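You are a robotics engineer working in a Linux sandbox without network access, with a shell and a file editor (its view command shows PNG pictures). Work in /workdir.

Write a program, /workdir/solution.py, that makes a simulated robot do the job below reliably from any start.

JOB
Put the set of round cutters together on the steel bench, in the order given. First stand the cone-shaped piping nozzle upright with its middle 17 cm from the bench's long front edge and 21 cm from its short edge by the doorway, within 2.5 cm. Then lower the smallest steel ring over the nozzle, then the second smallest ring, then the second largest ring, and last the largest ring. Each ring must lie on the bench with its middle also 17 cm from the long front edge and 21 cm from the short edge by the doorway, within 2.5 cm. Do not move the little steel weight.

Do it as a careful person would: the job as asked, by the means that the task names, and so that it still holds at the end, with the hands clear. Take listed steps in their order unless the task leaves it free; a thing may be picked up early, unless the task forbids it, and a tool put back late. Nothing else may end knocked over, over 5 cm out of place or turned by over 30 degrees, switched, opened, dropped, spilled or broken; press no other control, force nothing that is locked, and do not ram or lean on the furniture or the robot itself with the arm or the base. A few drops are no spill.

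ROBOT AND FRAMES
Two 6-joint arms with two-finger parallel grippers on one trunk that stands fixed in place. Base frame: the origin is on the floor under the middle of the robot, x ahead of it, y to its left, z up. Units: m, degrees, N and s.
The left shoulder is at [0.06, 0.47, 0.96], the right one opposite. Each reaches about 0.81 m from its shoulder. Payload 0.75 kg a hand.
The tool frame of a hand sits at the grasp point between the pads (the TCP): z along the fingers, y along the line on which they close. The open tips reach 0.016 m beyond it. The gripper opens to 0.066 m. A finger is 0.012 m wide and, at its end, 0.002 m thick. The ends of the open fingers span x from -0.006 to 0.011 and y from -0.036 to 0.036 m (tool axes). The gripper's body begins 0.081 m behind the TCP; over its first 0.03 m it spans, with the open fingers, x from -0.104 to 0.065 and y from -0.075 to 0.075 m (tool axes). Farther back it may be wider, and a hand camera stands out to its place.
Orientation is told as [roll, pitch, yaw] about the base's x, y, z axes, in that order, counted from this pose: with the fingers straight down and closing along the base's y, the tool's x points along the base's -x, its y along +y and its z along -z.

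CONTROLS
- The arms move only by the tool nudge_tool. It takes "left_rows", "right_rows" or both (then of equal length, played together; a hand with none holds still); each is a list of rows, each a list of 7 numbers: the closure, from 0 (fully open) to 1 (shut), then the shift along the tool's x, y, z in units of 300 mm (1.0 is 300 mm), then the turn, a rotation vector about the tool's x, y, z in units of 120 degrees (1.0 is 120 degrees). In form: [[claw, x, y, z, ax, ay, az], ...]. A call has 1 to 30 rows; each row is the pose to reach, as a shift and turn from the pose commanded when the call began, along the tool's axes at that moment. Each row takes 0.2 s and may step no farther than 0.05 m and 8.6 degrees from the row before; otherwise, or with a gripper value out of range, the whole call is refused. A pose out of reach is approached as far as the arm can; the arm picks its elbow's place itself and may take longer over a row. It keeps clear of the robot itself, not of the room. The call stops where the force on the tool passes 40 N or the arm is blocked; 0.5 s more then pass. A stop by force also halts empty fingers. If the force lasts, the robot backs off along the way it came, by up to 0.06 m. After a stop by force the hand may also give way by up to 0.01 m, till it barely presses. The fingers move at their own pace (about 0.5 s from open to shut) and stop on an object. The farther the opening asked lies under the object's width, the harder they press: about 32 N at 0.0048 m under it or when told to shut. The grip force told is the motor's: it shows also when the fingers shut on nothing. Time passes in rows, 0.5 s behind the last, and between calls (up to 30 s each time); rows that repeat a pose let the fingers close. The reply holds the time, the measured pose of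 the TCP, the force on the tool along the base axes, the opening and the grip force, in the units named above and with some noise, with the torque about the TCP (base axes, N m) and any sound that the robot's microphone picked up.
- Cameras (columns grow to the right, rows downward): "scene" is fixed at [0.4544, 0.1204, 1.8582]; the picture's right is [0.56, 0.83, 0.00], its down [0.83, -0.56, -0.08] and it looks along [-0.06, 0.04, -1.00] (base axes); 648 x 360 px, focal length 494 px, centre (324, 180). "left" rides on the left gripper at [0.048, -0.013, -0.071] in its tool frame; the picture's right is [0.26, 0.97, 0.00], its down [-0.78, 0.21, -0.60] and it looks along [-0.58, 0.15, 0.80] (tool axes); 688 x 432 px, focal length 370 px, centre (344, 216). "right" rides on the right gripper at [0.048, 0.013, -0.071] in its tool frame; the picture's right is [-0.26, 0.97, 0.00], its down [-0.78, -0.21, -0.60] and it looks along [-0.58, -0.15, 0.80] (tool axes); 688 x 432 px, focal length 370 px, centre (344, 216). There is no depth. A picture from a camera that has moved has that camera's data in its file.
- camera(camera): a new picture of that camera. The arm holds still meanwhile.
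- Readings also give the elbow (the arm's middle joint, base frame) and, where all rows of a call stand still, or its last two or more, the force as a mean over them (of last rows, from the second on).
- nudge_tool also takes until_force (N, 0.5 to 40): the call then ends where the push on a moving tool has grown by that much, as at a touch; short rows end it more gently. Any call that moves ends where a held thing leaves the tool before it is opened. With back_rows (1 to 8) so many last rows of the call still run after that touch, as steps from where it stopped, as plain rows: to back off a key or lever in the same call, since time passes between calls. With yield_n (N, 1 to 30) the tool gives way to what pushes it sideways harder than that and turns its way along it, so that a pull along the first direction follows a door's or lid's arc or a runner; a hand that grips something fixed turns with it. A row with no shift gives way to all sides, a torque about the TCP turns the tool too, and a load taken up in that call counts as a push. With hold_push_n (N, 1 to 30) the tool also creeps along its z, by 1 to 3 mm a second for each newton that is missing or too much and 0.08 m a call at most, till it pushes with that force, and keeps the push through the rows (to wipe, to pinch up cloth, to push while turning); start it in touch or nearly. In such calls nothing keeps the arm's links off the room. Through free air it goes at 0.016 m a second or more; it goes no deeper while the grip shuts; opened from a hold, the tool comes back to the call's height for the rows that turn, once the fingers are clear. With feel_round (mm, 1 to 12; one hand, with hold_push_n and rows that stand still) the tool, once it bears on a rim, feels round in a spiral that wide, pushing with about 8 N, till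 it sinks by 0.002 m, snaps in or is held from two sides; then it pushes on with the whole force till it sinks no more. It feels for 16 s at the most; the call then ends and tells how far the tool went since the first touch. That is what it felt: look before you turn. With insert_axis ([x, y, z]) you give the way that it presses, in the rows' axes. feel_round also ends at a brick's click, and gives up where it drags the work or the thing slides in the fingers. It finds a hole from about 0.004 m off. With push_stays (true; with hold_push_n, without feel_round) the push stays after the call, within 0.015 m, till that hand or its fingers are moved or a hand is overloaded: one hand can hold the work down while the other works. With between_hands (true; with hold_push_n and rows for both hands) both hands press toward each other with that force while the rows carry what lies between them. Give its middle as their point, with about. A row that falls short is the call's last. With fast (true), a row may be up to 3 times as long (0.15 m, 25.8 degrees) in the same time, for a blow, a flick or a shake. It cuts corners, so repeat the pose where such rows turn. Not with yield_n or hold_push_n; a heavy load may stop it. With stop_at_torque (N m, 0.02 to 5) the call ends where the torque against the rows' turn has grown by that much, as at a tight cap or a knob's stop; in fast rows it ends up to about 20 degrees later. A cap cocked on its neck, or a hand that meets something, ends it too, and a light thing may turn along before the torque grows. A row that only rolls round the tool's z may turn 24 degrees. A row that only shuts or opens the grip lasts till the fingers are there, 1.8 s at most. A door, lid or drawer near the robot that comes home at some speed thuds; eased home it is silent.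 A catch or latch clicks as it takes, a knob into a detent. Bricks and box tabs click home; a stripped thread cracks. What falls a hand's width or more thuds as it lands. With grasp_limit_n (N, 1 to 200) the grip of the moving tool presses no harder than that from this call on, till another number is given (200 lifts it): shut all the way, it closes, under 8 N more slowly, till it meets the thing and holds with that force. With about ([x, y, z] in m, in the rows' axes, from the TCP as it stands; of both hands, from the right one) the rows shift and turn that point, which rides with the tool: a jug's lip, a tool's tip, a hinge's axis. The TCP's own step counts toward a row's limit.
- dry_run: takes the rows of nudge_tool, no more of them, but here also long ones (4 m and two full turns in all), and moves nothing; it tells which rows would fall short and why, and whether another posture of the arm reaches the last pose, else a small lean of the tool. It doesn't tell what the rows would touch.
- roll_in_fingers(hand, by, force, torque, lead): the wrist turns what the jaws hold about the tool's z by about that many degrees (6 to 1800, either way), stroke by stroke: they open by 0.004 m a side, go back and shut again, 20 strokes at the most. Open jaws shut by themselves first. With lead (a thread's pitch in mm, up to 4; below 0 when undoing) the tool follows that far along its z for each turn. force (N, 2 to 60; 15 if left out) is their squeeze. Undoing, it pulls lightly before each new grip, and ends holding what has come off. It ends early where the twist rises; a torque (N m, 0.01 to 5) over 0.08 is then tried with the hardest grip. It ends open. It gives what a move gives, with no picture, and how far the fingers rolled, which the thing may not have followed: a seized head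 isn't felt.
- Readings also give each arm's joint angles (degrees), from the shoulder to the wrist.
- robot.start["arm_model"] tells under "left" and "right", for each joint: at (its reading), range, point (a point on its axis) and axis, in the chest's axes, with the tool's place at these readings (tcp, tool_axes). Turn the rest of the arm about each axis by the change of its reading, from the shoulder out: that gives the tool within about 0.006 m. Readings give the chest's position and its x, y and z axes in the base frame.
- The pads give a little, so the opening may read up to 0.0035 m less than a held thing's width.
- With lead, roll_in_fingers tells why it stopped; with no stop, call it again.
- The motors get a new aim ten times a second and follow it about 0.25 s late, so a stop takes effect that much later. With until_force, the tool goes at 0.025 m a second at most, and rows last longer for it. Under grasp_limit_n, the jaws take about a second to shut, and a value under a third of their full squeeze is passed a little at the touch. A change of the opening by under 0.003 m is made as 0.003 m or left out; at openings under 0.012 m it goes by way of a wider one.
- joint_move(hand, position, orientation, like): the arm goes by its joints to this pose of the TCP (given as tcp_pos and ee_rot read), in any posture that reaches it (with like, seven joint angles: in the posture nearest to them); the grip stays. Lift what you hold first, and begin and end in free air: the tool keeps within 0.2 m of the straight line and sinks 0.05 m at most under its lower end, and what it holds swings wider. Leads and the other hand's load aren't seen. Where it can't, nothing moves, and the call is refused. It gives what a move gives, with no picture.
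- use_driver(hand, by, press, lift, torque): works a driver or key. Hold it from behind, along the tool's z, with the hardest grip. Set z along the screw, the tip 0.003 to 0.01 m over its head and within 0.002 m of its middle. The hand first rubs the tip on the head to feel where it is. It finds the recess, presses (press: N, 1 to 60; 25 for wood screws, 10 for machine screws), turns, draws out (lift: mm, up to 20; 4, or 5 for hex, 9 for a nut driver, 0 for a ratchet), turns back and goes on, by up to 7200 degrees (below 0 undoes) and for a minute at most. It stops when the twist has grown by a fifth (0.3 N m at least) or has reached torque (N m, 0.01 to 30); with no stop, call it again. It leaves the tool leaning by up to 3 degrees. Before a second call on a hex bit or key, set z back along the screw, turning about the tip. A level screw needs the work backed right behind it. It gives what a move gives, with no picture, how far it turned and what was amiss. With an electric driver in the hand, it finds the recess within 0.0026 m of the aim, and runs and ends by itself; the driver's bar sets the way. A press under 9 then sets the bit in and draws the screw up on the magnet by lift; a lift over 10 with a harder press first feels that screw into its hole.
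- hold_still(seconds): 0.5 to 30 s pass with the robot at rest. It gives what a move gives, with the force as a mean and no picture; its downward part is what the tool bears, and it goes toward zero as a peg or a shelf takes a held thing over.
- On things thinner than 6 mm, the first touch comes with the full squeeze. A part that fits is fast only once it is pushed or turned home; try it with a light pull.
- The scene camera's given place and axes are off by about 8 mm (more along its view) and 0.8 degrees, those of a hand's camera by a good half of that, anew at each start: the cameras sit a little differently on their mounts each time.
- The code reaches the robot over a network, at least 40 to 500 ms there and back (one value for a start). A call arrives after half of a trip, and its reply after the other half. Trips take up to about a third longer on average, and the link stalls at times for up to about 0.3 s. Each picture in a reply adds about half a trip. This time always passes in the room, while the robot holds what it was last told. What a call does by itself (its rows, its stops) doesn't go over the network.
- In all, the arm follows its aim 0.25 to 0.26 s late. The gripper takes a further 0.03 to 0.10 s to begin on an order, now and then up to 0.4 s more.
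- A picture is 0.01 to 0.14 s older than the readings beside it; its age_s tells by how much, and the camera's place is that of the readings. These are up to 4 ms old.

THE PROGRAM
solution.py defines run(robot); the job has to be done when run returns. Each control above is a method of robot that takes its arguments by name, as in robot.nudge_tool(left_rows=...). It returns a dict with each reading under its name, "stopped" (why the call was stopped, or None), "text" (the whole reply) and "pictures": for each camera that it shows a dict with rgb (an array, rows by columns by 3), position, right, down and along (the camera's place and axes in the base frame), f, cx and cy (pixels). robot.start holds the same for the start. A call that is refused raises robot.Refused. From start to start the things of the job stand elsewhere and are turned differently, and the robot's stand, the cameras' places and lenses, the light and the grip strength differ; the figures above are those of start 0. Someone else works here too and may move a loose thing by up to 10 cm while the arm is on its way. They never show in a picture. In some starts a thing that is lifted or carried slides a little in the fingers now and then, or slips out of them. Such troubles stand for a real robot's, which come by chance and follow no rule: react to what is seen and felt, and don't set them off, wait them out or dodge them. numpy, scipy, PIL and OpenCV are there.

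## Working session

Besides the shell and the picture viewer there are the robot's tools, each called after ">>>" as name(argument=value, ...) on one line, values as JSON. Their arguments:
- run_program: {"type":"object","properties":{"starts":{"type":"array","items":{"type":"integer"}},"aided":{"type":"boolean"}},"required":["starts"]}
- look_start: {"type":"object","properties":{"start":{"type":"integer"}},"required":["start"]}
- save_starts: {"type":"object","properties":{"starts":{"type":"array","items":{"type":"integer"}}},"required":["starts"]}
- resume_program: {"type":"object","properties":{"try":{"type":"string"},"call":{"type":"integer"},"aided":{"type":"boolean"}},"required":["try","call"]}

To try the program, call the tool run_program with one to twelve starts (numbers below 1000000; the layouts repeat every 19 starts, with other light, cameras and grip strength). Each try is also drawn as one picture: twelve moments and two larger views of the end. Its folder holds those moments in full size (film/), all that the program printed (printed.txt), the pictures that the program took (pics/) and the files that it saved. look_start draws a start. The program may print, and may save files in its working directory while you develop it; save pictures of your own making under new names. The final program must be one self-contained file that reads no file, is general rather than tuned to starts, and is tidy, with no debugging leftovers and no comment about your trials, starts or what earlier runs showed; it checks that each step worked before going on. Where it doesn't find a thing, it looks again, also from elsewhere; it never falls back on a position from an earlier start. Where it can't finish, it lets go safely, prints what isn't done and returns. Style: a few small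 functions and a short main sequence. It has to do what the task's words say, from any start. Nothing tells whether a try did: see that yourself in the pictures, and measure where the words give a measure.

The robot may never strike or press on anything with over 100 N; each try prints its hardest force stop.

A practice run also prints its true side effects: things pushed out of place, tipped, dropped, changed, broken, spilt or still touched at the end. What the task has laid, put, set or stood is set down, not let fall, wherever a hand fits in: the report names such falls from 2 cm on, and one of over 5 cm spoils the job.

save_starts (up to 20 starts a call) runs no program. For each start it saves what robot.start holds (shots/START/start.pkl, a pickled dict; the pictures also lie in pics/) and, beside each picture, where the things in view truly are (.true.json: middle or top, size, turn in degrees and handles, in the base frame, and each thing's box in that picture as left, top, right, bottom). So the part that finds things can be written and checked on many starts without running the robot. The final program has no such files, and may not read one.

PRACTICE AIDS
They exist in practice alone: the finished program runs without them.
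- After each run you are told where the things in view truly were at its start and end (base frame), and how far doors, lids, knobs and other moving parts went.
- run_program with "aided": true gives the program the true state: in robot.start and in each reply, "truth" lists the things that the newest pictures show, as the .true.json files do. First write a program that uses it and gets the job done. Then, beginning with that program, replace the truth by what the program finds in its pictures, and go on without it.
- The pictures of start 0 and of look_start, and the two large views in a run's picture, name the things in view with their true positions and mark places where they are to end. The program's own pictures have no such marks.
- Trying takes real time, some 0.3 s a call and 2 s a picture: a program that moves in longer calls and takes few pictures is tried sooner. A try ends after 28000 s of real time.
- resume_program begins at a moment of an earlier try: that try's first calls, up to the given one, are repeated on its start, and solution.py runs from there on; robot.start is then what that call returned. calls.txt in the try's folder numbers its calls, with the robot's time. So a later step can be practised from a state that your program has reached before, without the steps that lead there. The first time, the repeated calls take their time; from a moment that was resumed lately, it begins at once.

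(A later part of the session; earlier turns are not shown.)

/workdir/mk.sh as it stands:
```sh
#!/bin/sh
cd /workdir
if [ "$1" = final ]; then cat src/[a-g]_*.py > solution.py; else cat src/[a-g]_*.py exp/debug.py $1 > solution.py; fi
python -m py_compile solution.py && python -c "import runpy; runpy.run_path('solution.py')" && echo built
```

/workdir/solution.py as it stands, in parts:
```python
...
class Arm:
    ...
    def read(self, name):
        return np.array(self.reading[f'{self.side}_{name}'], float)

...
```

>>> run_program(starts=[96,97,100])

```text
start 96: the program ran to its end; ended at 610 s after 246 calls; force stops 0; side effects: none; picture: runs/052_start96/film.png
truly, at the start (base frame, m): star piping nozzle middle [0.513, 0.316, 0.921], turned -28.0 degrees; pastry ring middle [0.554, 0.179, 0.915], turned -152.0 degrees; pastry ring middle [0.383, 0.171, 0.915], turned -45.0 degrees; pastry ring middle [0.44, 0.086, 0.915], turned 116.0 degrees; pastry ring middle [0.361, 0.038, 0.915], turned 136.0 degrees; test weight middle [0.652, 0.369, 0.913], turned -45.0 degrees; bench scraper middle [0.586, 0.054, 0.911], turned -55.0 degrees
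truly, at the end (base frame, m): star piping nozzle middle [0.486, 0.161, 0.921], turned -49.0 degrees; pastry ring middle [0.485, 0.164, 0.915], turned 166.0 degrees; pastry ring middle [0.483, 0.163, 0.915], turned 22.0 degrees; pastry ring middle [0.481, 0.163, 0.915], turned 130.0 degrees; pastry ring middle [0.479, 0.162, 0.915], turned 166.0 degrees
#3 PLAN nozzle l +10/0 s0.3
#12 Trouble: the nozzle is no longer where it was
#14 PLAN nozzle l +20/0 s0.8
#35 PLAN 44 mm  l -20/0 s0.9
#60 THREAD 44 True [ -0.2   0.5 -19.5]
#71 PUSH 2 left tilt 15 want [-2.4 17.4] inward [-3.4  9.4]
#81 PLAN 54 mm  l -15/0 s0.5
#98 Trouble: the left arm stopped in row 7 (left hand): the held thing left the tool; the commanded pose is now the measured one
#101 PLAN 54 mm  l -15/0 s2.3
#128 THREAD 54 True [  0.1   0.1 -21.7]
#139 PLAN 64 mm  l -20/1 s0.9
#163 THREAD 64 True [  0.   -0.1 -14.7]
#172 PLAN 74 mm  l -15/1 s0.5
#187 Trouble: the left arm stopped in row 9 (left hand): the held thing left the tool; the commanded pose is now the measured one
#190 PLAN 74 mm  l -25/1 s1.3
#214 THREAD 74 True [ -0.8  -0.9 -15.5]
#223 PUSH 5 left tilt 5 want [20.6  7.4] inward [9.4 3.4]
#233 PUSH 5 left tilt 25 want [-18.4   3.4] inward [-10.   0.]
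#246 Done.
#246 real 1644 pics 48

start 97: the program ran to its end; ended at 478 s after 192 calls; force stops 0; side effects: none; picture: runs/052_start97/film.png
truly, at the start (base frame, m): star piping nozzle middle [0.601, 0.077, 0.921], turned -14.0 degrees; main bench top [1.02, -0.3, 0.9], turned -90.0 degrees; pastry ring middle [0.631, -0.129, 0.915], turned -40.0 degrees; pastry ring middle [0.37, -0.032, 0.915], turned -90.0 degrees; pastry ring middle [0.37, -0.152, 0.915], turned -90.0 degrees; pastry ring middle [0.305, -0.092, 0.915], turned -90.0 degrees; bench scraper middle [0.431, -0.258, 0.911], turned -100.0 degrees; dome bonbon mould middle [0.44, -0.462, 0.912], turned -180.0 degrees; mixing bowl middle [0.64, -0.312, 0.938], turned -180.0 degrees; rubber spatula middle [0.507, -0.611, 0.906], turned -176.0 degrees; test weight middle [0.7, -0.082, 0.913], turned -90.0 degrees
truly, at the end (base frame, m): star piping nozzle middle [0.455, -0.069, 0.921], turned -59.0 degrees; main bench top [1.02, -0.3, 0.9], turned -90.0 degrees; pastry ring middle [0.45, -0.074, 0.915], turned -73.0 degrees; pastry ring middle [0.449, -0.075, 0.915], turned -83.0 degrees; pastry ring middle [0.449, -0.076, 0.915], turned -70.0 degrees; pastry ring middle [0.447, -0.077, 0.915], turned -106.0 degrees; dome bonbon mould middle [0.44, -0.462, 0.912], turned -180.0 degrees; bench scraper middle [0.431, -0.258, 0.911], turned -100.0 degrees; rubber spatula middle [0.507, -0.611, 0.906], turned -176.0 degrees; turner middle [0.53, -0.632, 1.266], turned 90.0 degrees
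#3 PLAN nozzle l +45/0 s3.5
#24 PLAN 44 mm  r -40/0 s4.6
#48 THREAD 44 True [  0.7  -0.3 -21.6]
#60 PLAN 54 mm  r -20/0 s0.9
#87 THREAD 54 True [  0.8   1.2 -17.6]
#98 PUSH 3 left tilt 35 want [ -6.8 -23.9] inward [-3.4 -9.4]
#110 PLAN 64 mm  r -20/-1 s0.9
#134 THREAD 64 True [  0.2  -0.3 -16.4]
#144 PLAN 74 mm  r -20/-1 s0.7
#169 THREAD 74 True [ -0.9  -0.9 -14.5]
#179 PUSH 5 left tilt 45 want [-26.4  -9.8] inward [-8.7 -5. ]
#192 Done.
#192 real 1307 pics 38

start 100: the program ran to its end; ended at 560 s after 255 calls; force stops 0; side effects: none; picture: runs/052_start100/film.png
truly, at the start (base frame, m): star piping nozzle middle [0.685, 0.11, 0.921], turned 120.0 degrees; pastry ring middle [0.636, -0.023, 0.915], turned 1.0 degrees; pastry ring middle [0.484, -0.066, 0.915], turned 164.0 degrees; pastry ring middle [0.528, -0.146, 0.915], turned -45.0 degrees; pastry ring middle [0.44, -0.15, 0.915], turned -45.0 degrees; bench scraper middle [0.646, -0.178, 0.911], turned -55.0 degrees
truly, at the end (base frame, m): star piping nozzle middle [0.583, -0.076, 0.921], turned 149.0 degrees; pastry ring middle [0.586, -0.071, 0.915], turned 81.0 degrees; pastry ring middle [0.587, -0.069, 0.915], turned 117.0 degrees; pastry ring middle [0.587, -0.067, 0.915], turned -31.0 degrees; pastry ring middle [0.587, -0.065, 0.915], turned -67.0 degrees
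#3 PLAN nozzle l +55/0 s7.7 ASIDE
#30 PLAN nozzle r +40/0 s6.1
#52 PLAN 44 mm  r +55/0 s29.3 ASIDE
#78 PLAN 44 mm  r -30/0 s5.9
#100 THREAD 44 True [ -0.9   0.  -18.7]
#112 PLAN 54 mm  r -30/0 s5.7
#135 THREAD 54 True [ -2.1  -0.2 -18.6]
#144 PLAN 64 mm  r -40/1 s3.8
#169 THREAD 64 False [ 2.3  0.3 -1.1]
#175 THREAD 64 False [1.4 0.4 2.6]
#187 THREAD 64 True [ -0.7  -0.1 -15.6]
#197 PUSH 4 right tilt 35 want [16.6  2.6] inward [ 9.8 -1.7]
#207 PLAN 74 mm  r -35/-1 s1.9
#232 THREAD 74 True [ -1.7  -0.2 -19.1]
#241 PUSH 5 right tilt 35 want [-1.4 23.6] inward [-1.7  9.8]
#255 Done.
#255 real 1509 pics 48
```

```bash
cd /workdir; cp old/final_048.py solution.py; for d in $(ls -d runs/05[2-9]_start*); do echo == $d; grep "SURVEY\|PUSH\|push_home\|TIP\|Trouble\|shed\|Done\|STOP" $d/log.txt | cut -c1-130; done
```

```text
== runs/052_start100
SURVEY goal [561.6 -81.4] nest off [0. 0.] {'74': [436, -152], '44': [634, -26], '64': [524, -150], '54': [482, -68]} [[682, 106],
SURVEY goal [561.6 -81.4] nest off [0. 0.] {'44': [634, -26], '74': [436, -152], '64': [524, -150], '54': [482, -68]} [[538, 22], 
SURVEY goal [561.6 -81.4] nest off [ 6.4 -2.6] {'44': [634, -26], '74': [436, -152], '64': [524, -150], '54': [482, -68]} [[848, -
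SURVEY goal [561.6 -81.4] nest off [ 6.4 -2.6] {'44': [542, -252], '74': [436, -152], '64': [524, -150], '54': [482, -68]} [[848, 
SURVEY goal [561.6 -81.4] nest off [ 4.4 -2.6] {'74': [436, -152], '54': [482, -68], '64': [524, -150]} [[848, -278], [710, 134]] 
SURVEY goal [561.6 -81.4] nest off [ 4.4 -0.6] {'74': [436, -152], '64': [524, -150]} [[848, -278], [710, 134]] new [] t 887 call 
TIP 64 tilt -40 by readings 3.1 by picture 3.3  depth in ring 11.3 True
SURVEY goal [584.6 -81.4] nest off [-16.6  -2.6] {'74': [436, -152]} [[848, -278], [708, 134]] new [] t 1168 call 197
PUSH 4 right tilt 35 want [16.6  2.6] inward [ 9.8 -1.7]
 #201 r push_home z60 err [ 1.  -2.9  1.4] 0.3 F [-24   3  -2] o0.0
 #202 r push_home z30 err [1.1 0.5 1.4] 0.5 F [ 5 -1  6] o0.0
 #203 r push_home z30 err [-0.7 -0.6  0.9] 0.4 F [28 -5  0] o0.0
 #204 r push_home z125 err [ 0.6  0.2 -0.5] 0.3 F [ 1  1 -9] o0.0
SURVEY goal [584.6 -81.4] nest off [-0.6 -0.6] {'74': [436, -152]} [[848, -278], [708, 134]] new [] t 1242 call 207
TIP 74 tilt -35 by readings 1.6 by picture 1.1  depth in ring 9.3 True
SURVEY goal [584.6 -58.4] nest off [  1.4 -23.6] {} [[848, -278], [708, 134]] new [] t 1416 call 241
PUSH 5 right tilt 35 want [-1.4 23.6] inward [-1.7  9.8]
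 #245 r push_home z70 err [-1.6  4.9 -2.1] 0.3 F [-24  -1  -3] o0.0
 #246 r push_home z40 err [ 0.3 -4.7  1. ] 0.4 F [4 0 6] o0.0
 #247 r push_home z40 err [-1.  -0.5 -2.8] 0.4 F [6 1 6] o0.0
 #248 r push_home z40 err [0.2 1.6 1. ] 0.4 F [30  3  0] o0.0
 #249 r push_home z125 err [-0.8 -2.7  3.4] 0.3 F [24  1  3] o0.0
SURVEY goal [584.6 -81.4] nest off [1.4 9.4] {} [[848, -278], [710, 134]] new [] t 1482 call 252
Done.
== runs/052_start96
SURVEY goal [467.6 152.4] nest off [0. 0.] {'54': [374, 176], '74': [352, 42], '64': [434, 90], '44': [546, 188]} [[504, 324], [64
Trouble: the nozzle is no longer where it was
SURVEY goal [467.6 152.4] nest off [0. 0.] {'54': [374, 176], '74': [352, 42], '64': [434, 90], '44': [546, 188]} [[418, 304], [64
SURVEY goal [467.6 152.4] nest off [2.4 1.6] {'54': [374, 176], '74': [352, 42], '64': [434, 90], '44': [546, 188]} [[642, 380]] n
SURVEY goal [467.6 175.4] nest off [  2.4 -17.4] {'54': [374, 176], '74': [352, 42], '64': [434, 90]} [[642, 380]] new [] t 475 ca
PUSH 2 left tilt 15 want [-2.4 17.4] inward [-3.4  9.4]
 #75 l push_home z70 err [ 0.4 -2.9 -7.6] 0.7 F [17 -3  4] o0.0
 #76 l push_home z40 err [-1.   2.2 -1.8] 0.4 F [30 -3  2] o0.0
 #77 l push_home z40 err [ 0.5 -1.1  0.4] 0.3 F [-24   4  -5] o0.0
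 #78 l push_home z125 err [-0.6  0.3  1.5] 0.0 F [-27   4 -10] o0.0
SURVEY goal [467.6 175.4] nest off [-1.6 -7.4] {'54': [374, 176], '74': [352, 42], '64': [434, 90]} [[640, 380]] new [] t 573 call
   STOP in move stopped in row 7 (left hand): the held thing left the tool; the commanded pose is now the measured one [ 1.5 -1.5 
Trouble: the left arm stopped in row 7 (left hand): the held thing left the tool; the commanded pose is now the measured one
SURVEY goal [467.6 175.4] nest off [-1.6 -7.4] {'74': [352, 42], '54': [400, 148], '64': [432, 90]} [[448, 134], [640, 380]] new [
SURVEY goal [467.6 175.4] nest off [ 0.4 -9.4] {'74': [352, 42], '64': [432, 90]} [[640, 380]] new [] t 984 call 139
TIP 64 tilt -20 by readings 3.2 by picture 2.6  depth in ring 12.0 True
SURVEY goal [467.6 175.4] nest off [ 2.4 -7.4] {'74': [352, 42]} [[640, 380]] new [] t 1178 call 172
   STOP in move stopped in row 9 (left hand): the held thing left the tool; the commanded pose is now the measured one [-3.5  2.2 
Trouble: the left arm stopped in row 9 (left hand): the held thing left the tool; the commanded pose is now the measured one
SURVEY goal [467.6 175.4] nest off [ 4.4 -7.4] {'74': [382, 104]} [[642, 380]] new [] t 1296 call 190
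TIP 74 tilt -25 by readings 5.0 by picture 5.1  depth in ring 9.5 True
SURVEY goal [490.6 175.4] nest off [-20.6  -7.4] {} [[642, 380]] new [] t 1479 call 223
PUSH 5 left tilt 5 want [20.6  7.4] inward [9.4 3.4]
 #227 l push_home z64 err [-2.   1.5  1.6] 0.2 F [3 0 6] o0.0
 #228 l push_home z34 err [ 0.1 -0.5 -2.9] 0.3 F [1 0 6] o0.0
 #229 l push_home z34 err [-0.1  0.2 -1.9] 0.2 F [22  0  0] o0.0
 #230 l push_home z125 err [-1.7  0.2 -0.6] 0.2 F [ 2 -1 -8] o0.0
SURVEY goal [467.6 175.4] nest off [18.4 -3.4] {} [[640, 380]] new [] t 1544 call 233
PUSH 5 left tilt 25 want [-18.4   3.4] inward [-10.   0.]
 #237 l push_home z61 err [0.6 1.5 2.3] 0.5 F [2 2 6] o0.0
 #238 l push_home z31 err [ 0.3  0.2 -0. ] 0.2 F [3 2 6] o0.0
 #239 l push_home z31 err [-0.1  0.1 -0.3] 0.2 F [-22  -3  -3] o0.0
 #240 l push_home z125 err [-0.7  0.8 -0.8] 0.2 F [ 1 -1 -8] o0.0
SURVEY goal [467.6 175.4] nest off [ 6.4 -5.4] {} [[642, 380]] new [] t 1612 call 243
Done.
== runs/052_start97
SURVEY goal [463.2 -50.9] nest off [0. 0.] {'54': [374, -38], '64': [374, -160], '74': [308, -100], '44': [636, -136]} [[604, 72],
SURVEY goal [463.2 -50.9] nest off [2.8 0.9] {'54': [374, -38], '64': [374, -160], '74': [308, -100], '44': [636, -134]} [[708, -9
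SURVEY goal [463.2 -50.9] nest off [4.8 0.9] {'54': [374, -38], '64': [374, -160], '74': [308, -100]} [[708, -90]] new [] t 407 ca
SURVEY goal [463.2 -73.9] nest off [ 6.8 23.9] {'74': [308, -100], '64': [374, -160]} [[708, -90]] new [] t 656 call 98
PUSH 3 left tilt 35 want [ -6.8 -23.9] inward [-3.4 -9.4]
 #102 l push_home z72 err [-0.   0.2 -0.1] 0.5 F [-25   2  -4] o0.0
 #103 l push_home z42 err [ 3.4 -0.8  1.4] 0.9 F [ 6 -1  7] o0.0
 #104 l push_home z42 err [-2.   0.9 -4.6] 0.7 F [28 -1 -1] o0.0
 #105 l push_home z42 err [-0.8 -0.3  0.3] 0.1 F [-1  0 -8] o0.0
 #106 l push_home z42 err [ 0.9 -0.1  0.2] 0.1 F [25 -3  0] o0.0
 #107 l push_home z125 err [-1.3  0.3  3.7] 0.4 F [25 -2  3] o0.0
SURVEY goal [463.2 -73.9] nest off [ 6.8 -0.1] {'74': [308, -100], '64': [374, -160]} [[708, -90]] new [] t 768 call 110
TIP 64 tilt -20 by readings 1.9 by picture 2.2  depth in ring 11.6 True
SURVEY goal [463.2 -73.9] nest off [2.8 1.9] {'74': [310, -100]} [[708, -90]] new [] t 979 call 144
TIP 74 tilt -20 by readings 4.8 by picture 4.7  depth in ring 10.7 True
SURVEY goal [441.6 -81.8] nest off [26.4  9.8] {} [[708, -90]] new [] t 1198 call 179
PUSH 5 left tilt 45 want [-26.4  -9.8] inward [-8.7 -5. ]
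 #183 l push_home z76 err [-0.8  0.3 -3.5] 0.3 F [-20  -1  -1] o0.0
 #184 l push_home z46 err [-0.6 -1.  -1.1] 0.2 F [6 0 6] o0.0
 #185 l push_home z46 err [-1.5 -0.7 -0.8] 0.3 F [-19  -2   0] o0.0
 #186 l push_home z125 err [-1.2  1.1  6.9] 0.6 F [21  2  1] o0.0
SURVEY goal [463.2 -73.9] nest off [ -9.2 -10.1] {} [[708, -90]] new [] t 1279 call 189
Done.
```

```bash
cd /workdir; sed -i 's/stroke = ROOM_TO_PUSH - 0.005 + /stroke = ROOM_TO_PUSH - 0.002 + /; s/rim.place\[2\] + 0.003 - tool.carry(Fingers.BOXES/rim.place[2] + 0.004 - tool.carry(Fingers.BOXES/' src/f_job.py; ./mk.sh final; diff old/final_048.py solution.py; awk 'length>135' solution.py | wc -l; python -m pyflakes solution.py 2>&1 | head
```

```text
built
13a14
> ROOM_TO_PUSH = 0.016  # how far beside a ring the shut fingers come down to push it
916a918,932
> def plan_push(arms, survey):
>     """How a hand stands beside the nest to push it toward the goal: the arm, the nest's pose to it, its axes, the way it pushes."""
>     halo = Shape('halo', [(1000 * (survey.placed[-1].radius + ROOM_TO_PUSH), level) for level in (0, 30)])
>     nest, way, choices = Pose(survey.nest), unit(survey.goal - survey.nest), []
>     for (arm, tilt, side), ways in stances(arms, halo, nest, survey.others(halo, nest.place, nest=False)).items():
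>         hold = hold_of(halo, tilt, side)
>         for strain, _, axes in ways:
>             inward = axes[:, 1] * np.sign(hold.place[1])
>             if inward @ way > 0.4 and strain < 15:
>                 choices.append((strain + 30 * (1 - inward @ way), arm, hold, axes, inward))
>     if not choices:
>         raise Trouble('the hand cannot get behind the rings to push them back')
>     return min(choices, key=lambda choice: choice[0])[1:]
> 
> 
959c975
<     """Whether what was taken for a ring looks more like a larger one that lies farther off."""
---
>     """Whether what was taken for a ring looks more like a smaller one that lies nearer, or a larger one farther off."""
961,963c977,979
<     own, *larger = (sighting(view, other, pose.moved(ray * (other.radius / ring.radius - 1)), HELD).support
<                     for other in RINGS[RINGS.index(ring):][:2])
<     return any(support > own + 0.035 for support in larger)
---
>     supports = {other: sighting(view, other, pose.moved(ray * (other.radius / ring.radius - 1)), HELD).support
>                 for other in RINGS[:RINGS.index(ring) + 2]}
>     return max(supports.values()) > supports[ring] + 0.035
1044a1061
>     PARTED = 0.014  # the opening that lets go of a pinched wall
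1139c1156
<             tool = tool.moved(UP * (rim.place[2] + 0.002 - tool.carry(Fingers.BLADE)[:, 2].min()))
---
>             tool = tool.moved(UP * (rim.place[2] + 0.004 - tool.carry(Fingers.BOXES[0])[:, 2].min()))
1145a1163,1172
>     def shed(self):
>         """Let a pinched ring sink home; if the fingers then still find its wall, a fingertip is wedged between the rings."""
>         for _ in range(3):
>             self.arm.grip(self.PARTED)
>             self.arm.grip(0)
>             if not self.gripped():
>                 return
>             self.arm.move(self.arm.tool.moved(0.004 * UP), pace=0.005)
>         raise Trouble(f'the {self.shape.name} does not leave the fingers')
> 
1147c1174
<         """Lower a ring round the things of the nest; where it catches, lift it and come down a little turned and aside."""
---
>         """Lower a ring round the nest, again and a little turned and aside if it catches; tells where the nest then is."""
1155c1182,1183
<                 return None if is_wide(self.shape) else self.touch_down()
---
>                 (self.shed if is_wide(self.shape) else self.touch_down)()
>                 return found[inner].place
1170c1198
<         self.arm.grip(max(self.arm.opening, 0.014 if is_wide(self.shape) else gape(self.shape)))
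---
>         self.arm.grip(max(self.arm.opening, self.PARTED if is_wide(self.shape) else gape(self.shape)))
1252d1279
<         self.in_place = [shape for shape, pose in found.items() if apart(pose.place - arm.offset, survey.goal) < TOLERANCE]
1254a1282,1286
>     def review(self, survey):
>         """Note which of the things that were put together lie in their place."""
>         found, (arm, _) = self.check_nest(survey), self.viewpoint
>         self.in_place = [shape for shape, pose in found.items() if apart(pose.place - arm.offset, survey.goal) < TOLERANCE]
> 
1267c1299
<         if plan.nests and self.placed:
---
>         if plan.nests:
1269c1301
<             found = self.check_nest(survey)
---
>             found = self.check_nest(survey) if self.placed else None
1274c1306
<                 carry.lower_over(found)
---
>                 survey.nest = below(carry.lower_over(found) - plan.arm.offset)
1288a1321,1335
>     def push_home(self, survey):
>         """Push the outermost ring, and so all that is in it, toward the goal with the back of a finger."""
>         arm, hold, axes, inward = plan_push([arm for arm in self.arms if arm not in self.unused], survey)
>         self.viewpoint = arm, axes
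>         tool = holding(hold, Pose(self.check_nest(survey)[self.placed[-1]].place), axes)
>         stroke = ROOM_TO_PUSH - 0.002 + min(0.03, inward @ (survey.goal - survey.nest))
>         try:
>             arm.grip(0)
>             arm.travel(tool.moved(0.03 * UP))
>             arm.settle(tool, within=0.003)
>             arm.move(tool.moved(stroke * inward), tool, pace=0.005)
>         finally:
>             arm.move(aloft(arm.tool))
>             arm.grip(Arm.SPAN)
> 
1292c1339,1340
<         if self.placed == [NOZZLE] and apart(survey.nest, survey.goal) > self.slack:
---
>         astray = apart(survey.nest, survey.goal)
>         if self.placed == [NOZZLE] and astray > self.slack:
1293a1342,1344
>         elif astray > self.slack + 0.006:
>             self.slack += 0.002
>             self.push_home(survey)
1295c1346
<             self.check_nest(survey)
---
>             self.review(survey)
1319a1371,1373
>     for _ in ORDER:
>         if job.placed and not job.in_place:
>             attempt(robot, lambda: job.review(job.survey()))
0
python3.13: No module named pyflakes
```

```bash
cd /workdir; cp solution.py old/final_053.py; cp -r src old/src14; wc solution.py; ls; cat mk.sh; python3 -c "import ast;ast.parse(open('solution.py').read())"
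```

```text
 1377  8674 71363 solution.py
__pycache__
exp
fing.py
fing2.py
fing3.py
kin.py
lib0.py
m1.py
m2.py
meas.py
mk.sh
mont.py
offs.py
old
park.py
pics
replay.py
runs
shots
solution.py
src
start0
t71.py
t71b.py
tar.py
tb2.py
tbowl.py
tdr.py
tdr2.py
tf.py
tfalse.py
tfar.py
tfirst.py
tg.py
tg2.py
th.py
th2.py
thook.py
tid.py
tid2.py
tj.py
tk.py
tk2.py
tl.py
tmv.py
tn.py
tn2.py
tnest.py
tnest2.py
tnest3.py
tp.py
tp2.py
tp3.py
tpiv.py
tplan.py
tprof.py
tpush.py
tq.py
tr.py
tr2.py
trival.py
truth.txt
ts.py
ts2.out
ts2.py
tseat.py
tsv.py
tv.py
tvis.py
tw.py
twedge.py
ty.py
util.py
vw.py
vz.py
#!/bin/sh
cd /workdir
if [ "$1" = final ]; then cat src/[a-g]_*.py > solution.py; else cat src/[a-g]_*.py exp/debug.py $1 > solution.py; fi
python -m py_compile solution.py && python -c "import runpy; runpy.run_path('solution.py')" && echo built
```

```bash
cd /workdir; sed -n 1,520p solution.py
```

```text
"""Stand the piping nozzle at its place on the steel bench and nest the four rings over it."""
import itertools

import cv2
import numpy as np
from scipy import ndimage
from scipy.linalg import block_diag
from scipy.optimize import linear_sum_assignment
from scipy.spatial.transform import Rotation

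BENCH_Z = 0.90
FROM_FRONT, FROM_SIDE, TOLERANCE = 0.17, 0.21, 0.025
CELL = 0.002
ROOM_TO_PUSH = 0.016  # how far beside a ring the shut fingers come down to push it
PATIENCE = 20  # rounds without progress before the job is given up
LEVEL = 12  # degrees of lean up to which a thing seems to stand level
UP = np.array([0.0, 0.0, 1.0])
TOOL_DOWN = np.diag([-1.0, 1.0, -1.0])


class Trouble(Exception):
    """A step did not go as it should."""


def turn(vector):
    return cv2.Rodrigues(np.array(vector, float))[0]


def turn_between(start, end):
    return Rotation.from_matrix(end @ start.T).as_rotvec()


def yawed(degrees):
    return turn((0, 0, np.radians(degrees)))


def pitched(degrees):
    return turn((0, np.radians(degrees), 0))


def lean(axes):
    """Degrees by which these axes are off upright."""
    return np.degrees(np.arctan2(np.hypot(*axes[:2, 2]), axes[2, 2]))


def righting(axes):
    """The least turn that stands these axes upright."""
    return np.cross(axes[:, 2], UP) / np.sinc(lean(axes) / 180)


def bearing(vector):
    return np.degrees(np.arctan2(vector[1], vector[0]))


def box(xs, ys, zs):
    """The corners of a box that is given in mm."""
    return np.array([[x, y, z] for x in xs for y in ys for z in zs]) / 1000


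def unit(vectors):
    return vectors / (np.linalg.norm(vectors, axis=-1, keepdims=True) + 1e-12)


def apart(a, b):
    """Level distance between two places."""
    return float(np.linalg.norm(a[:2] - b[:2]))


def below(place):
    """The spot on the bench under a place."""
    return np.r_[place[:2], BENCH_Z]


def off_path(place, start, end):
    """Level distance of a place from the straight way between two others."""
    way = (end - start)[:2]
    return apart(place, start + (end - start) * np.clip((place - start)[:2] @ way / (way @ way + 1e-9), 0, 1))


class Pose:
    """A place and three axes (the matrix's columns)."""

    def __init__(self, place, axes=None):
        self.place = np.array(place, float)
        self.axes = np.eye(3) if axes is None else axes

    def __matmul__(self, other):
        return Pose(self.carry(other.place), self.axes @ other.axes)

    def inverse(self):
        return Pose(-self.axes.T @ self.place, self.axes.T)

    def carry(self, points):
        return self.place + np.asarray(points) @ self.axes.T

    def local(self, points):
        return (points - self.place) @ self.axes

    def moved(self, shift, spin=(0, 0, 0)):
        return Pose(self.place + shift, turn(spin) @ self.axes)

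    def gap_to(self, other):
        return np.r_[other.place - self.place, turn_between(self.axes, other.axes)]


# ---------------------------------------------------------------- shapes

class Shape:
    """A round thing, given as (radius, height) from its foot up, in mm, and the degrees it may lean by after a fall."""

    def __init__(self, name, profile, wall=0.0, facets=0, leanings=()):
        self.name, self.wall, self.facets, self.leanings = name, wall / 1000, facets, leanings
        self.radii, self.levels = np.array(profile, float).T / 1000
        self.radius, self.height = self.radii.max(), self.levels[-1]

    def outside(self, points):
        """How far points lie outside the flank."""
        flank = np.interp(points[..., 2], self.levels, self.radii)
        return np.hypot(points[..., 0], points[..., 1]) - flank

    def skin(self, pose):
        """Points on the thing as it lies at a pose."""
        angles = np.linspace(0, 2 * np.pi, 24, endpoint=False)
        loop = np.c_[np.cos(angles), np.sin(angles), 0 * angles]
        return pose.carry(np.vstack([loop * np.interp(z, self.levels, self.radii) + UP * z
                                     for z in (0, 0.7 * self.height, self.height)]))

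    def middle(self, pose):
        return pose.carry(UP * self.height / 2)

    def bottom(self, pose):
        return self.skin(pose)[:, 2].min()

    def resting(self, place, leaning, heading):
        """The pose in which it touches the bench with its middle over a place, its top leaning toward a heading."""
        pose = Pose(np.zeros(3), yawed(heading) @ pitched(leaning) @ yawed(180))
        return pose.moved(place - np.r_[self.middle(pose)[:2], self.bottom(pose)])

    def hides(self, points, eye):
        """Which points the wall hides from the eye."""
        rays = eye - points
        first, last = np.sort(([[0], [self.height]] - points[:, 2]) / (rays[:, 2] + 1e-12), axis=0).clip(0, 1)
        nearest = np.clip(-(points * rays)[:, :2].sum(1) / (rays[:, :2] ** 2).sum(1), first, last)
        gaps = self.outside(points + np.array([first, nearest, last])[..., None] * rays)
        return (gaps.min(0) < 0.001) & (np.maximum(gaps[0], gaps[2]) > -0.0025) & (last - first > 0.007)

    def outline(self, eye, hollow=True):
        """Points on the edges seen from the eye, their directions and half widths."""
        sides = self.facets or 48
        angles = np.arange(sides + 1) * 2 * np.pi / sides
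        outward = np.c_[np.cos(angles), np.sin(angles), 0 * angles]
        loops = [outward * r + UP * z for r, z in zip(self.radii, self.levels)]
        facing = [(np.cross(np.diff(low, axis=0), (high - low)[1:]) * (eye - low[1:])).sum(1) > 0
                  for low, high in zip(loops, loops[1:])]

        def rim(loop, drawn=np.s_[:], half_width=0.0):
            return segments(loop[:-1][drawn], loop[1:][drawn], eye, min(0.004, loop[0, 0] / 4.5), half_width)

        parts = [rim(loop, below != above) for loop, below, above in zip(loops[1:], facing, facing[1:])]
        for end, beyond in ((0, eye[2] < 0), (-1, eye[2] > self.height)):
            if beyond:
                parts.append(rim(loops[end] - outward * self.wall / 2, half_width=self.wall / 2))
                continue
            inside = rim(loops[end] - outward * self.wall, ~facing[end] & (hollow and self.wall > 0))
            exits = inside[:, :3] + (eye - inside[:, :3]) * self.height / (abs(eye[2] - self.levels[end]) + 1e-9)
            parts += [rim(loops[end], facing[end]), inside[self.outside(exits) < -self.wall - 0.001]]
        for low, high, faces in zip(loops, loops[1:], facing):
            drawn = faces | np.roll(faces, 1) if self.facets else faces != np.roll(faces, 1)
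            parts.append(segments(low[:-1][drawn], high[:-1][drawn], eye, 0.0035))
        return np.vstack(parts)


def segments(starts, ends, eye, spacing, half_width=0.0):
    """Rows of (point, direction, half width) along straight edges, evenly spaced as the eye sees them."""
    lengths = np.linalg.norm(np.cross(ends - starts, unit(eye - starts)), axis=1)
    marks = np.arange(spacing / 2, lengths.sum(), spacing)
    edge, shares = np.divmod(np.interp(marks, np.r_[0, lengths.cumsum()], np.arange(len(lengths) + 1)), 1)
    starts, ways = starts[edge.astype(int)], (ends - starts)[edge.astype(int)]
    return np.c_[starts + shares[:, None] * ways, unit(ways), np.full(len(marks), half_width)]


class Nest:
    """Shapes that stand round each other, each at its pose in the nest's axes; only the smallest ring shows its inner foot."""

    def __init__(self, parts):
        self.parts = parts

    def outline(self, eye):
        rows = []
        for shape, at in self.parts:
            edges = shape.outline(at.local(eye), hollow=shape is RINGS[0])
            edges[:, :3], edges[:, 3:6] = at.carry(edges[:, :3]), edges[:, 3:6] @ at.axes.T
            for other, there in self.parts:
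                if other is not shape:
                    edges = edges[~other.hides(there.local(edges[:, :3]), there.local(eye))]
            rows.append(edges)
        return np.vstack(rows)


class Fingers:
    """The outline of both fingers in the tool's axes."""
    TIP, HEEL, PALM, BACK_TIP, BACK = np.array(
        [[8.7, 0, 16], [-0.9, 0, 16], [-13.7, 3.4, -20], [8.7, 2.7, 16], [16.25, 17.7, -20]]) / 1000
    BLADE = np.vstack([TIP, HEEL, BACK_TIP, box([-24], (7, 27), [-48]), box([20.4], (6, 26), [-40])])
    KNUCKLE = np.vstack([box([x], (6, 28), [z]) for x, z in ((-24, -48), (18, -35), (24, -39), (30, -47), (33, -58))])
    BOXES = [box((-3, 10), (0, 6), (8, 16)), box((-7, 12), (0, 11), (-3, 8)), box((-14, 16), (0, 18), (-20, -3)),
             box((-24, 24), (3, 27), (-40, -20)), box((-24, 32), (7, 27), (-72, -40))]

    def __init__(self, opening):
        self.opening = opening

    def both(self, points):
        return [(points + [0, self.opening / 2, 0]) * [1, side, 1] for side in (1, -1)]

    def bodies(self):
        """Convex bodies that cover the fingers."""
        return self.both(self.BLADE) + self.both(self.KNUCKLE)

    def outline(self, eye):
        parts = []
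        for tip, heel, palm, back_tip, back in self.both(
                np.array([self.TIP, self.HEEL, self.PALM, self.BACK_TIP, self.BACK])):
            parts += [segments(tip[None], heel[None], eye, 0.0013),
                      segments(np.array([heel, back_tip]), np.array([palm, back]), eye, 0.002)]
        return np.vstack(parts)


NOZZLE = Shape('nozzle', [(12, 0), (12, 5), (4.2, 42)], wall=1.2, facets=7, leanings=[101])
RINGS = [Shape(f'{size} mm ring', [(size / 2 - 0.2, 0), (size / 2 - 0.2, 30)], wall=1.2, leanings=[25, 90])
         for size in (44, 54, 64, 74)]
WEIGHT = Shape('weight', [(10, 0), (10, 17), (7, 27)])
BOWL = Shape('bowl', [(45, 0), (78, 38), (85, 76)], wall=2.0)
ORDER = [NOZZLE] + RINGS


# ---------------------------------------------------------------- seeing

class View:
    """A picture with its camera, its edges and what hides parts of it."""
    BINS = 12

    def __init__(self, picture, camera=None):
        axes = np.array([picture[key] for key in ('right', 'down', 'along')], float).T
        self.camera = camera or Pose(picture['position'], Rotation.from_matrix(axes).as_matrix())
        self.focal, self.centre = picture['f'], np.array([picture['cx'], picture['cy']]) - 0.5
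        self.rgb = picture['rgb']
        grey = np.sqrt(picture['rgb'].astype(np.float32).mean(2) + 4)
        detail = cv2.GaussianBlur(grey, (0, 0), 0.7) - cv2.GaussianBlur(grey, (0, 0), 3)
        slope = np.dstack([cv2.Sobel(detail, -1, 1, 0), cv2.Sobel(detail, -1, 0, 1)])
        self.slope = slope / (5 * np.percentile(np.linalg.norm(slope, axis=2), 30) + 0.1)
        self.clear = np.ones(grey.shape, np.uint8)
        self.screens, self.spread = [], {}

    def pixels(self, points):
        seen = self.camera.local(points)
        return self.centre + self.focal * seen[..., :2] / np.maximum(seen[..., 2:], 1e-3)

    def block(self, points, margin):
        """Leave out the part of the picture that a convex body covers."""
        hull = cv2.convexHull(np.clip(self.pixels(points), -5000, 5000).astype(np.int32))
        cv2.fillConvexPoly(self.clear, hull, 0)
        cv2.polylines(self.clear, [hull], True, 0, 2 * margin)

    def sample(self, image, pixels):
        return cv2.remap(image, pixels.astype(np.float32), None, cv2.INTER_LINEAR)

    def edges_near(self, reach):
        """Per edge direction, how strong an edge lies within so many pixels."""
        if reach not in self.spread:
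            power = (self.slope ** 2).sum(2)
            maps = []
            for angle in np.arange(self.BINS) * np.pi / self.BINS:
                along = (self.slope @ np.float32([np.cos(angle), np.sin(angle)])) ** 2 / (power + 1e-6)
                strength = cv2.GaussianBlur(along ** 4 * power / (power + 1), (0, 0), 1.0)
                disc = cv2.getStructuringElement(cv2.MORPH_ELLIPSE, (2 * reach + 1,) * 2)
                maps.append(np.where(self.clear, cv2.GaussianBlur(cv2.dilate(strength, disc), (0, 0), 0.3 + reach / 2), 0.3))
            self.spread[reach] = np.pad(np.float32(maps), ((0, 0), (1, 1), (1, 1)), constant_values=0.3)
        return self.spread[reach]

    def trace(self, shape, pose):
        """A shape's edges at a pose: points, pixels, normals, half widths, and which are in sight."""
        edges = shape.outline(pose.local(self.camera.place))
        points, ways = pose.carry(edges[:, :3]), edges[:, 3:6] @ pose.axes.T
        pixels = self.pixels(points)
        normals = unit(self.pixels(points + 1e-4 * ways) - pixels)[:, ::-1] * [1, -1]
        across = np.cross(ways, pose.axes[:, 2]) * edges[:, 6:]
        widths = np.abs(((self.pixels(points + across) - pixels) * normals).sum(1))
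        widths = np.where(edges[:, 6] > 0, np.hypot(widths, 1.0), 0)
        visible = self.sample(self.clear, pixels[None])[0] > 0
        visible &= (np.abs(pixels - self.centre) < self.centre - 3).all(1)
        for other, at in self.screens:
            visible &= ~other.hides(at.local(points), at.local(self.camera.place))
        return points, pixels, normals, widths, visible

    def nearest_edges(self, pixels, normals, widths, reach):
        """For each point, the offset along its normal to the best edge, and that edge's worth."""
        steps = np.arange(-reach, reach + 0.01, 0.25)
        strength = worth = 0
        for side in (-1, 1):
            spots = pixels[:, None] + (steps + side * widths[:, None])[..., None] * normals[:, None]
            slope = self.sample(self.slope, spots)
            along = (slope * normals[:, None]).sum(2) ** 2
            power = (slope ** 2).sum(2) + 1e-9
            strength = strength + (along / power) ** 2 * along ** 0.25
            worth = worth + (along / power) ** 2 * along / (along + 1) / 2
        best = (strength * (1 - 0.35 * (steps / reach) ** 2)).argmax(1)
        return steps[best], worth[np.arange(len(best)), best]


class Sighting:
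    """Where a shape was found, the share of it in sight, and how well edges bear it out."""

    def __init__(self, pose, share=0.0, support=0.0, strain=0.0):
        self.pose, self.share, self.support = pose, share, support
        self.score = (support - 0.3) * np.sqrt(share) - 0.004 * strain


def refine(view, shape, pose, guess, spread, reaches):
    """Pull a shape's outline onto the picture's edges, held to a guess within its spread."""
    firmness = np.linalg.inv(spread @ spread.T)
    for reach in reaches:
        points, pixels, normals, widths, visible = view.trace(shape, pose)
        if visible.sum() < 12:
            return Sighting(pose)
        offsets, worth = view.nearest_edges(pixels, normals, widths, reach)
        moves = [np.tile(axis, (len(points), 1)) for axis in np.eye(3)]
        moves += [np.cross(axis, points - pose.place) for axis in np.eye(3)]
        rates = np.array([((view.pixels(points + 1e-5 * move) - pixels) * normals).sum(1) / 1e-5 for move in moves]).T
        step = np.zeros(6)
        for _ in range(4):
            weights = visible * worth / (1 + ((offsets - rates @ step) / (0.3 * reach)) ** 2) / (0.5 + 0.2 * reach) ** 2
            step = np.linalg.solve(rates.T @ (rates * weights[:, None]) + firmness,
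                                   rates.T @ (weights * offsets) + firmness @ pose.gap_to(guess))
        pose = pose.moved(step[:3], step[3:])
    support = (worth * np.exp(-(offsets - rates @ step) ** 2 / 2))[visible].mean()
    return Sighting(pose, visible.mean(), support, pose.gap_to(guess) @ firmness @ pose.gap_to(guess))


def rough_scores(view, shape, guess, changes, reach):
    """How well edges fit the shape for each change (shift, turn) of the guess."""
    points, _, normals, _, visible = view.trace(shape, guess)
    for other, at in view.screens:
        keep = ~other.hides(at.local(points), at.local(view.camera.place))
        points, normals = points[keep], normals[keep]
    every = len(points) // 70 + 1
    arms, normals = points[::every] - guess.place, normals[::every]
    if not len(arms):
        return np.zeros(len(changes))
    bins = np.round(np.arctan2(normals[:, 1], normals[:, 0]) / np.pi * view.BINS).astype(int) % view.BINS
    maps = view.edges_near(reach)
    pixels = view.pixels(guess.place + changes[:, None, :3] + arms @ Rotation.from_rotvec(-changes[:, 3:]).as_matrix())
    columns, rows = np.clip(pixels + 1.5, 0, [maps.shape[2] - 1, maps.shape[1] - 1]).astype(int).transpose(2, 0, 1)
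    return maps[bins, rows, columns].mean(1)


def find(view, shape, guess, doubt, tries=8):
    """The best sighting of a shape near a guess; doubt is in m level and upward, and in degrees of lean and spin."""
    level, upward, leaning, spin = doubt
    spread = block_diag(np.diag([level, level, upward]), guess.axes * np.radians([leaning, leaning, spin]))
    scale = np.linalg.norm(guess.place - view.camera.place) / view.focal
    chance = np.random.default_rng(0)
    draws = 1.2 * chance.normal(size=(int(np.clip(8 * (level / scale) ** 2, 1500, 30000)), 6))
    for reach, keep in ((4, 150), (4, 60), (2, 40)):
        scores = rough_scores(view, shape, guess, draws @ spread.T, reach) - 0.002 * (draws ** 2).sum(1)
        best = draws[np.argsort(-scores)[:keep]]
        jitter = reach * np.array([scale, scale, 1.5 * scale, 0.007, 0.007, 0.05]) / np.linalg.norm(spread, axis=0)
        draws = np.vstack([best, np.repeat(best, 20, 0) + chance.normal(size=(20 * keep, 6)) * np.minimum(jitter, 0.5)])
    starts = [np.zeros(6)]
    for change in best @ spread.T:
        if len(starts) < tries and all(np.linalg.norm((change - other)[:3]) > 6 * scale for other in starts):
            starts.append(change)
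    sightings = [refine(view, shape, guess.moved(start[:3], start[3:]), guess, spread, (6, 4, 3, 2, 2)) for start in starts]
    best = max(sightings, key=lambda sighting: sighting.score)
    return refine(view, shape, best.pose, guess, spread, (3, 2, 2, 1.5, 1.5))


# ---------------------------------------------------------------- the arms

def hand_axes(yaw, tilt):
    """Tool axes with the fingers leaning by tilt toward the heading yaw; a tilt below 0 turns the camera's side up."""
    return yawed(yaw) @ pitched(-tilt) @ TOOL_DOWN


def between(start, end, pace):
    """Poses from start to end, at most pace and a few degrees apart."""
    gap = start.gap_to(end)
    count = int(np.ceil(max(np.linalg.norm(gap[:3]) / pace, np.linalg.norm(gap[3:]) / (2.8 * pace), 1e-6)))
    return [start.moved(gap[:3] * share, gap[3:] * share) for share in np.arange(1, count + 1) / count]


def aloft(pose):
    """The pose drawn back along the fingers till it is above all that stands on the bench."""
    return pose @ Pose([0, 0, max(0, BENCH_Z + 0.125 - pose.place[2]) / min(pose.axes[2, 2], -0.3)])


class Arm:
    """One arm: its model, its readings, and moves that allow for its soft joints."""
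    UPPER, FORE, HAND, SPAN = 0.306, 0.300, 0.200, 0.066
    BODY = [box((-22, 22), (-76, 76), (-96, -72)), box((40, 62), (-26, 26), (-92, -71)),
            box((-112, -20), (-24, 24), (-135, -86)), box((-35, 40), (-40, 40), (-200, -96))]
    # Degrees that a joint rests beyond its command after rising and after falling: at no reach, and more per metre.
    RISEN = np.array([[-0.1, -0.3, 0.0, -0.12, -0.1, -0.1], [0, 1.4, 0, 0, 0, 0]])
    FALLEN = np.array([[0.1, 0.15, 0.55, 0.12, 0.25, 0.1], [0, 4.5, 0, 0, 0, 0]])

    def __init__(self, robot, side):
        self.robot, self.side, self.reading = robot, side, robot.start
        chest = Pose(robot.start['chest position'], np.array(robot.start['chest axes']).T)
        self.shoulder = chest.carry(robot.start['arm_model'][side]['point'][1])
        self.claw, self.aim, self.adrift = 0.0, self.told, True
        # What the pictures tell of the readings' errors: the hand's twist, the camera's seat, the offset from the scene picture.
        self.twist, self.seat, self.offset = np.zeros(3), Pose(np.zeros(3)), np.zeros(3)

    def read(self, name):
        return np.array(self.reading[f'{self.side}_{name}'], float)

    @property
    def opening(self):
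        return float(self.read('opening'))

    @property
    def told(self):
        """The tool's pose as the motors tell it."""
        return Pose(self.read('tcp_pos'), Rotation.from_euler('xyz', self.read('ee_rot'), degrees=True).as_matrix() @ TOOL_DOWN)

    @property
    def tool(self):
        return self.twisted(self.told, 1)

    def heading(self, place):
        return bearing(place - self.shoulder)

    def twisted(self, pose, sense):
        """A pose with the hand's twist put in or taken out; the wrist keeps its height."""
        turned = pose.moved(0, sense * yawed(self.heading(pose.place)) @ self.twist)
        return turned.moved(UP * self.HAND * (turned.axes[2, 2] - pose.axes[2, 2]))

    def posture(self, pose):
        """The six joint angles for a pose, or for the nearest one that the arm stretches to."""
        wrist = pose.place - self.HAND * pose.axes[:, 2] - self.shoulder
        far = np.linalg.norm(wrist)
        rise, raised, bent = np.degrees(np.arccos(np.clip(
            [wrist[2] / far, (far ** 2 + self.UPPER ** 2 - self.FORE ** 2) / (2 * far * self.UPPER),
             (far ** 2 - self.UPPER ** 2 - self.FORE ** 2) / (2 * self.UPPER * self.FORE)], -1, 1)))
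        hand = (yawed(bearing(wrist)) @ pitched(rise - raised + bent)).T @ pose.axes
        return np.array([bearing(wrist), rise - raised, bent, bearing(hand[:, 2]), lean(hand), bearing(hand[2] * [-1, 1, 1])])

    def chain(self, joints):
        """The places of the elbow and the wrist, and the tool's pose, at these joint angles."""
        upper = Pose(self.shoulder, yawed(joints[0]) @ pitched(joints[1]))
        elbow = upper @ Pose(self.UPPER * UP, pitched(joints[2]))
        wrist = elbow @ Pose(self.FORE * UP, yawed(joints[3]) @ pitched(joints[4]) @ yawed(joints[5]))
        return elbow.place, wrist.place, wrist @ Pose(self.HAND * UP)

    def strain(self, *poses):
        """How awkward the worst of these poses is for the arm; out of reach it is infinite."""
        worst = 0
        for pose in poses:
            _, _, elbow, forearm, wrist, roll = self.posture(self.twisted(pose.moved(self.offset), -1))
            ease = min(1, (elbow - 16) / 32, (140 - elbow) / 10, (90 - abs(forearm)) / 30,
                       (120 - wrist) / 15, (wrist - 15) / 15, (168 - abs(roll)) / 6)
            if ease < 0:
                return np.inf
            worst = max(worst, 6 * (1 - ease) ** 2 + (lean(-pose.axes) / 45) ** 2 + (forearm / 50) ** 2 + (roll / 400) ** 2)
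        return worst

    def send(self, aims, **options):
        """Command a row for each pose."""
        rows = [[self.claw, *(self.aim.local(aim.place) / 0.3).tolist(),
                 *(np.degrees(turn_between(self.aim.axes, aim.axes) @ self.aim.axes) / 120).tolist()] for aim in aims]
        self.reading = self.robot.nudge_tool(**{f'{self.side}_rows': rows}, **options)
        self.aim = aims[-1]
        if self.reading['stopped']:
            self.halt(self.reading['stopped'])

    def halt(self, reason):
        """End a move that went wrong; where the motors aim is then only roughly known."""
        self.aim, self.adrift = self.told, True
        raise Trouble(f'the {self.side} arm {reason}')

    def move(self, *poses, pace=0.025):
        """Go straight from pose to pose, leading each joint by what friction holds it back."""
        here, joints, aims = self.told, self.posture(self.told), [self.aim]
        lag = joints - self.posture(self.aim)
        for pose in poses:
            for here in between(here, self.twisted(pose, -1), pace):
                wanted, reach = self.posture(here), np.array([1, apart(here.place, self.shoulder)])
                if np.abs(wanted - joints).max() > 90:
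                    raise Trouble(f'the {self.side} wrist does not turn that far')
                band = np.array([reach @ self.RISEN, reach @ self.FALLEN])
                risen, fallen = band - self.adrift * band.mean(0)
                driven = np.abs(wanted - joints) > [0.04, 0.12, 0.06, 0.06, 0.06, 0.1]
                lag[driven] = np.where(wanted > joints, lag.clip(risen - 0.7, risen), lag.clip(fallen, fallen + 0.7))[driven]
                joints[driven] = wanted[driven]
                aims += between(aims[-1], self.chain(joints - lag)[2], 0.048)
            aims += aims[-1:] * 2
        for first in range(1, len(aims), 30):
            self.send(aims[first:first + 30])
        if np.linalg.norm(self.told.place - self.chain(joints)[2].place) > 0.025:
            self.halt('fell short')

    def settle(self, pose, within=0.0015, pace=0.015):
        """Go to a pose and correct till the tool is there."""
        for _ in range(4):
            self.move(pose, pace=pace)
            miss = np.linalg.norm((pose.place - self.tool.place) * [1, 1, 0.6])
            if miss < within:
                return
        if miss > 0.005:
            raise Trouble(f'something is in the way of the {self.side} hand')

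    def way(self, start, end):
        """Poses that lead to the end: straight if the arm can follow, else as its joints would go, but no lower."""
        if self.strain(*between(start, end, 0.03)) < np.inf:
            return [end]
        first, last = self.posture(start), self.posture(end)
        count, least = int(np.abs(last - first).max() / 30) + 1, min(start.place[2], end.place[2])
        poses = [self.chain(first + (last - first) * k / count)[2] for k in range(1, count)]
        return [pose.moved(UP * max(0, least - pose.place[2])) for pose in poses] + [end]

    def travel(self, pose):
```

```bash
cd /workdir; cmp solution.py old/final_053.py && echo same; ls runs | tail -5
```

```text
same
rep_048_start95
rep_048_start96
rep_048_start97
rep_048_start98
rep_048_start99
```

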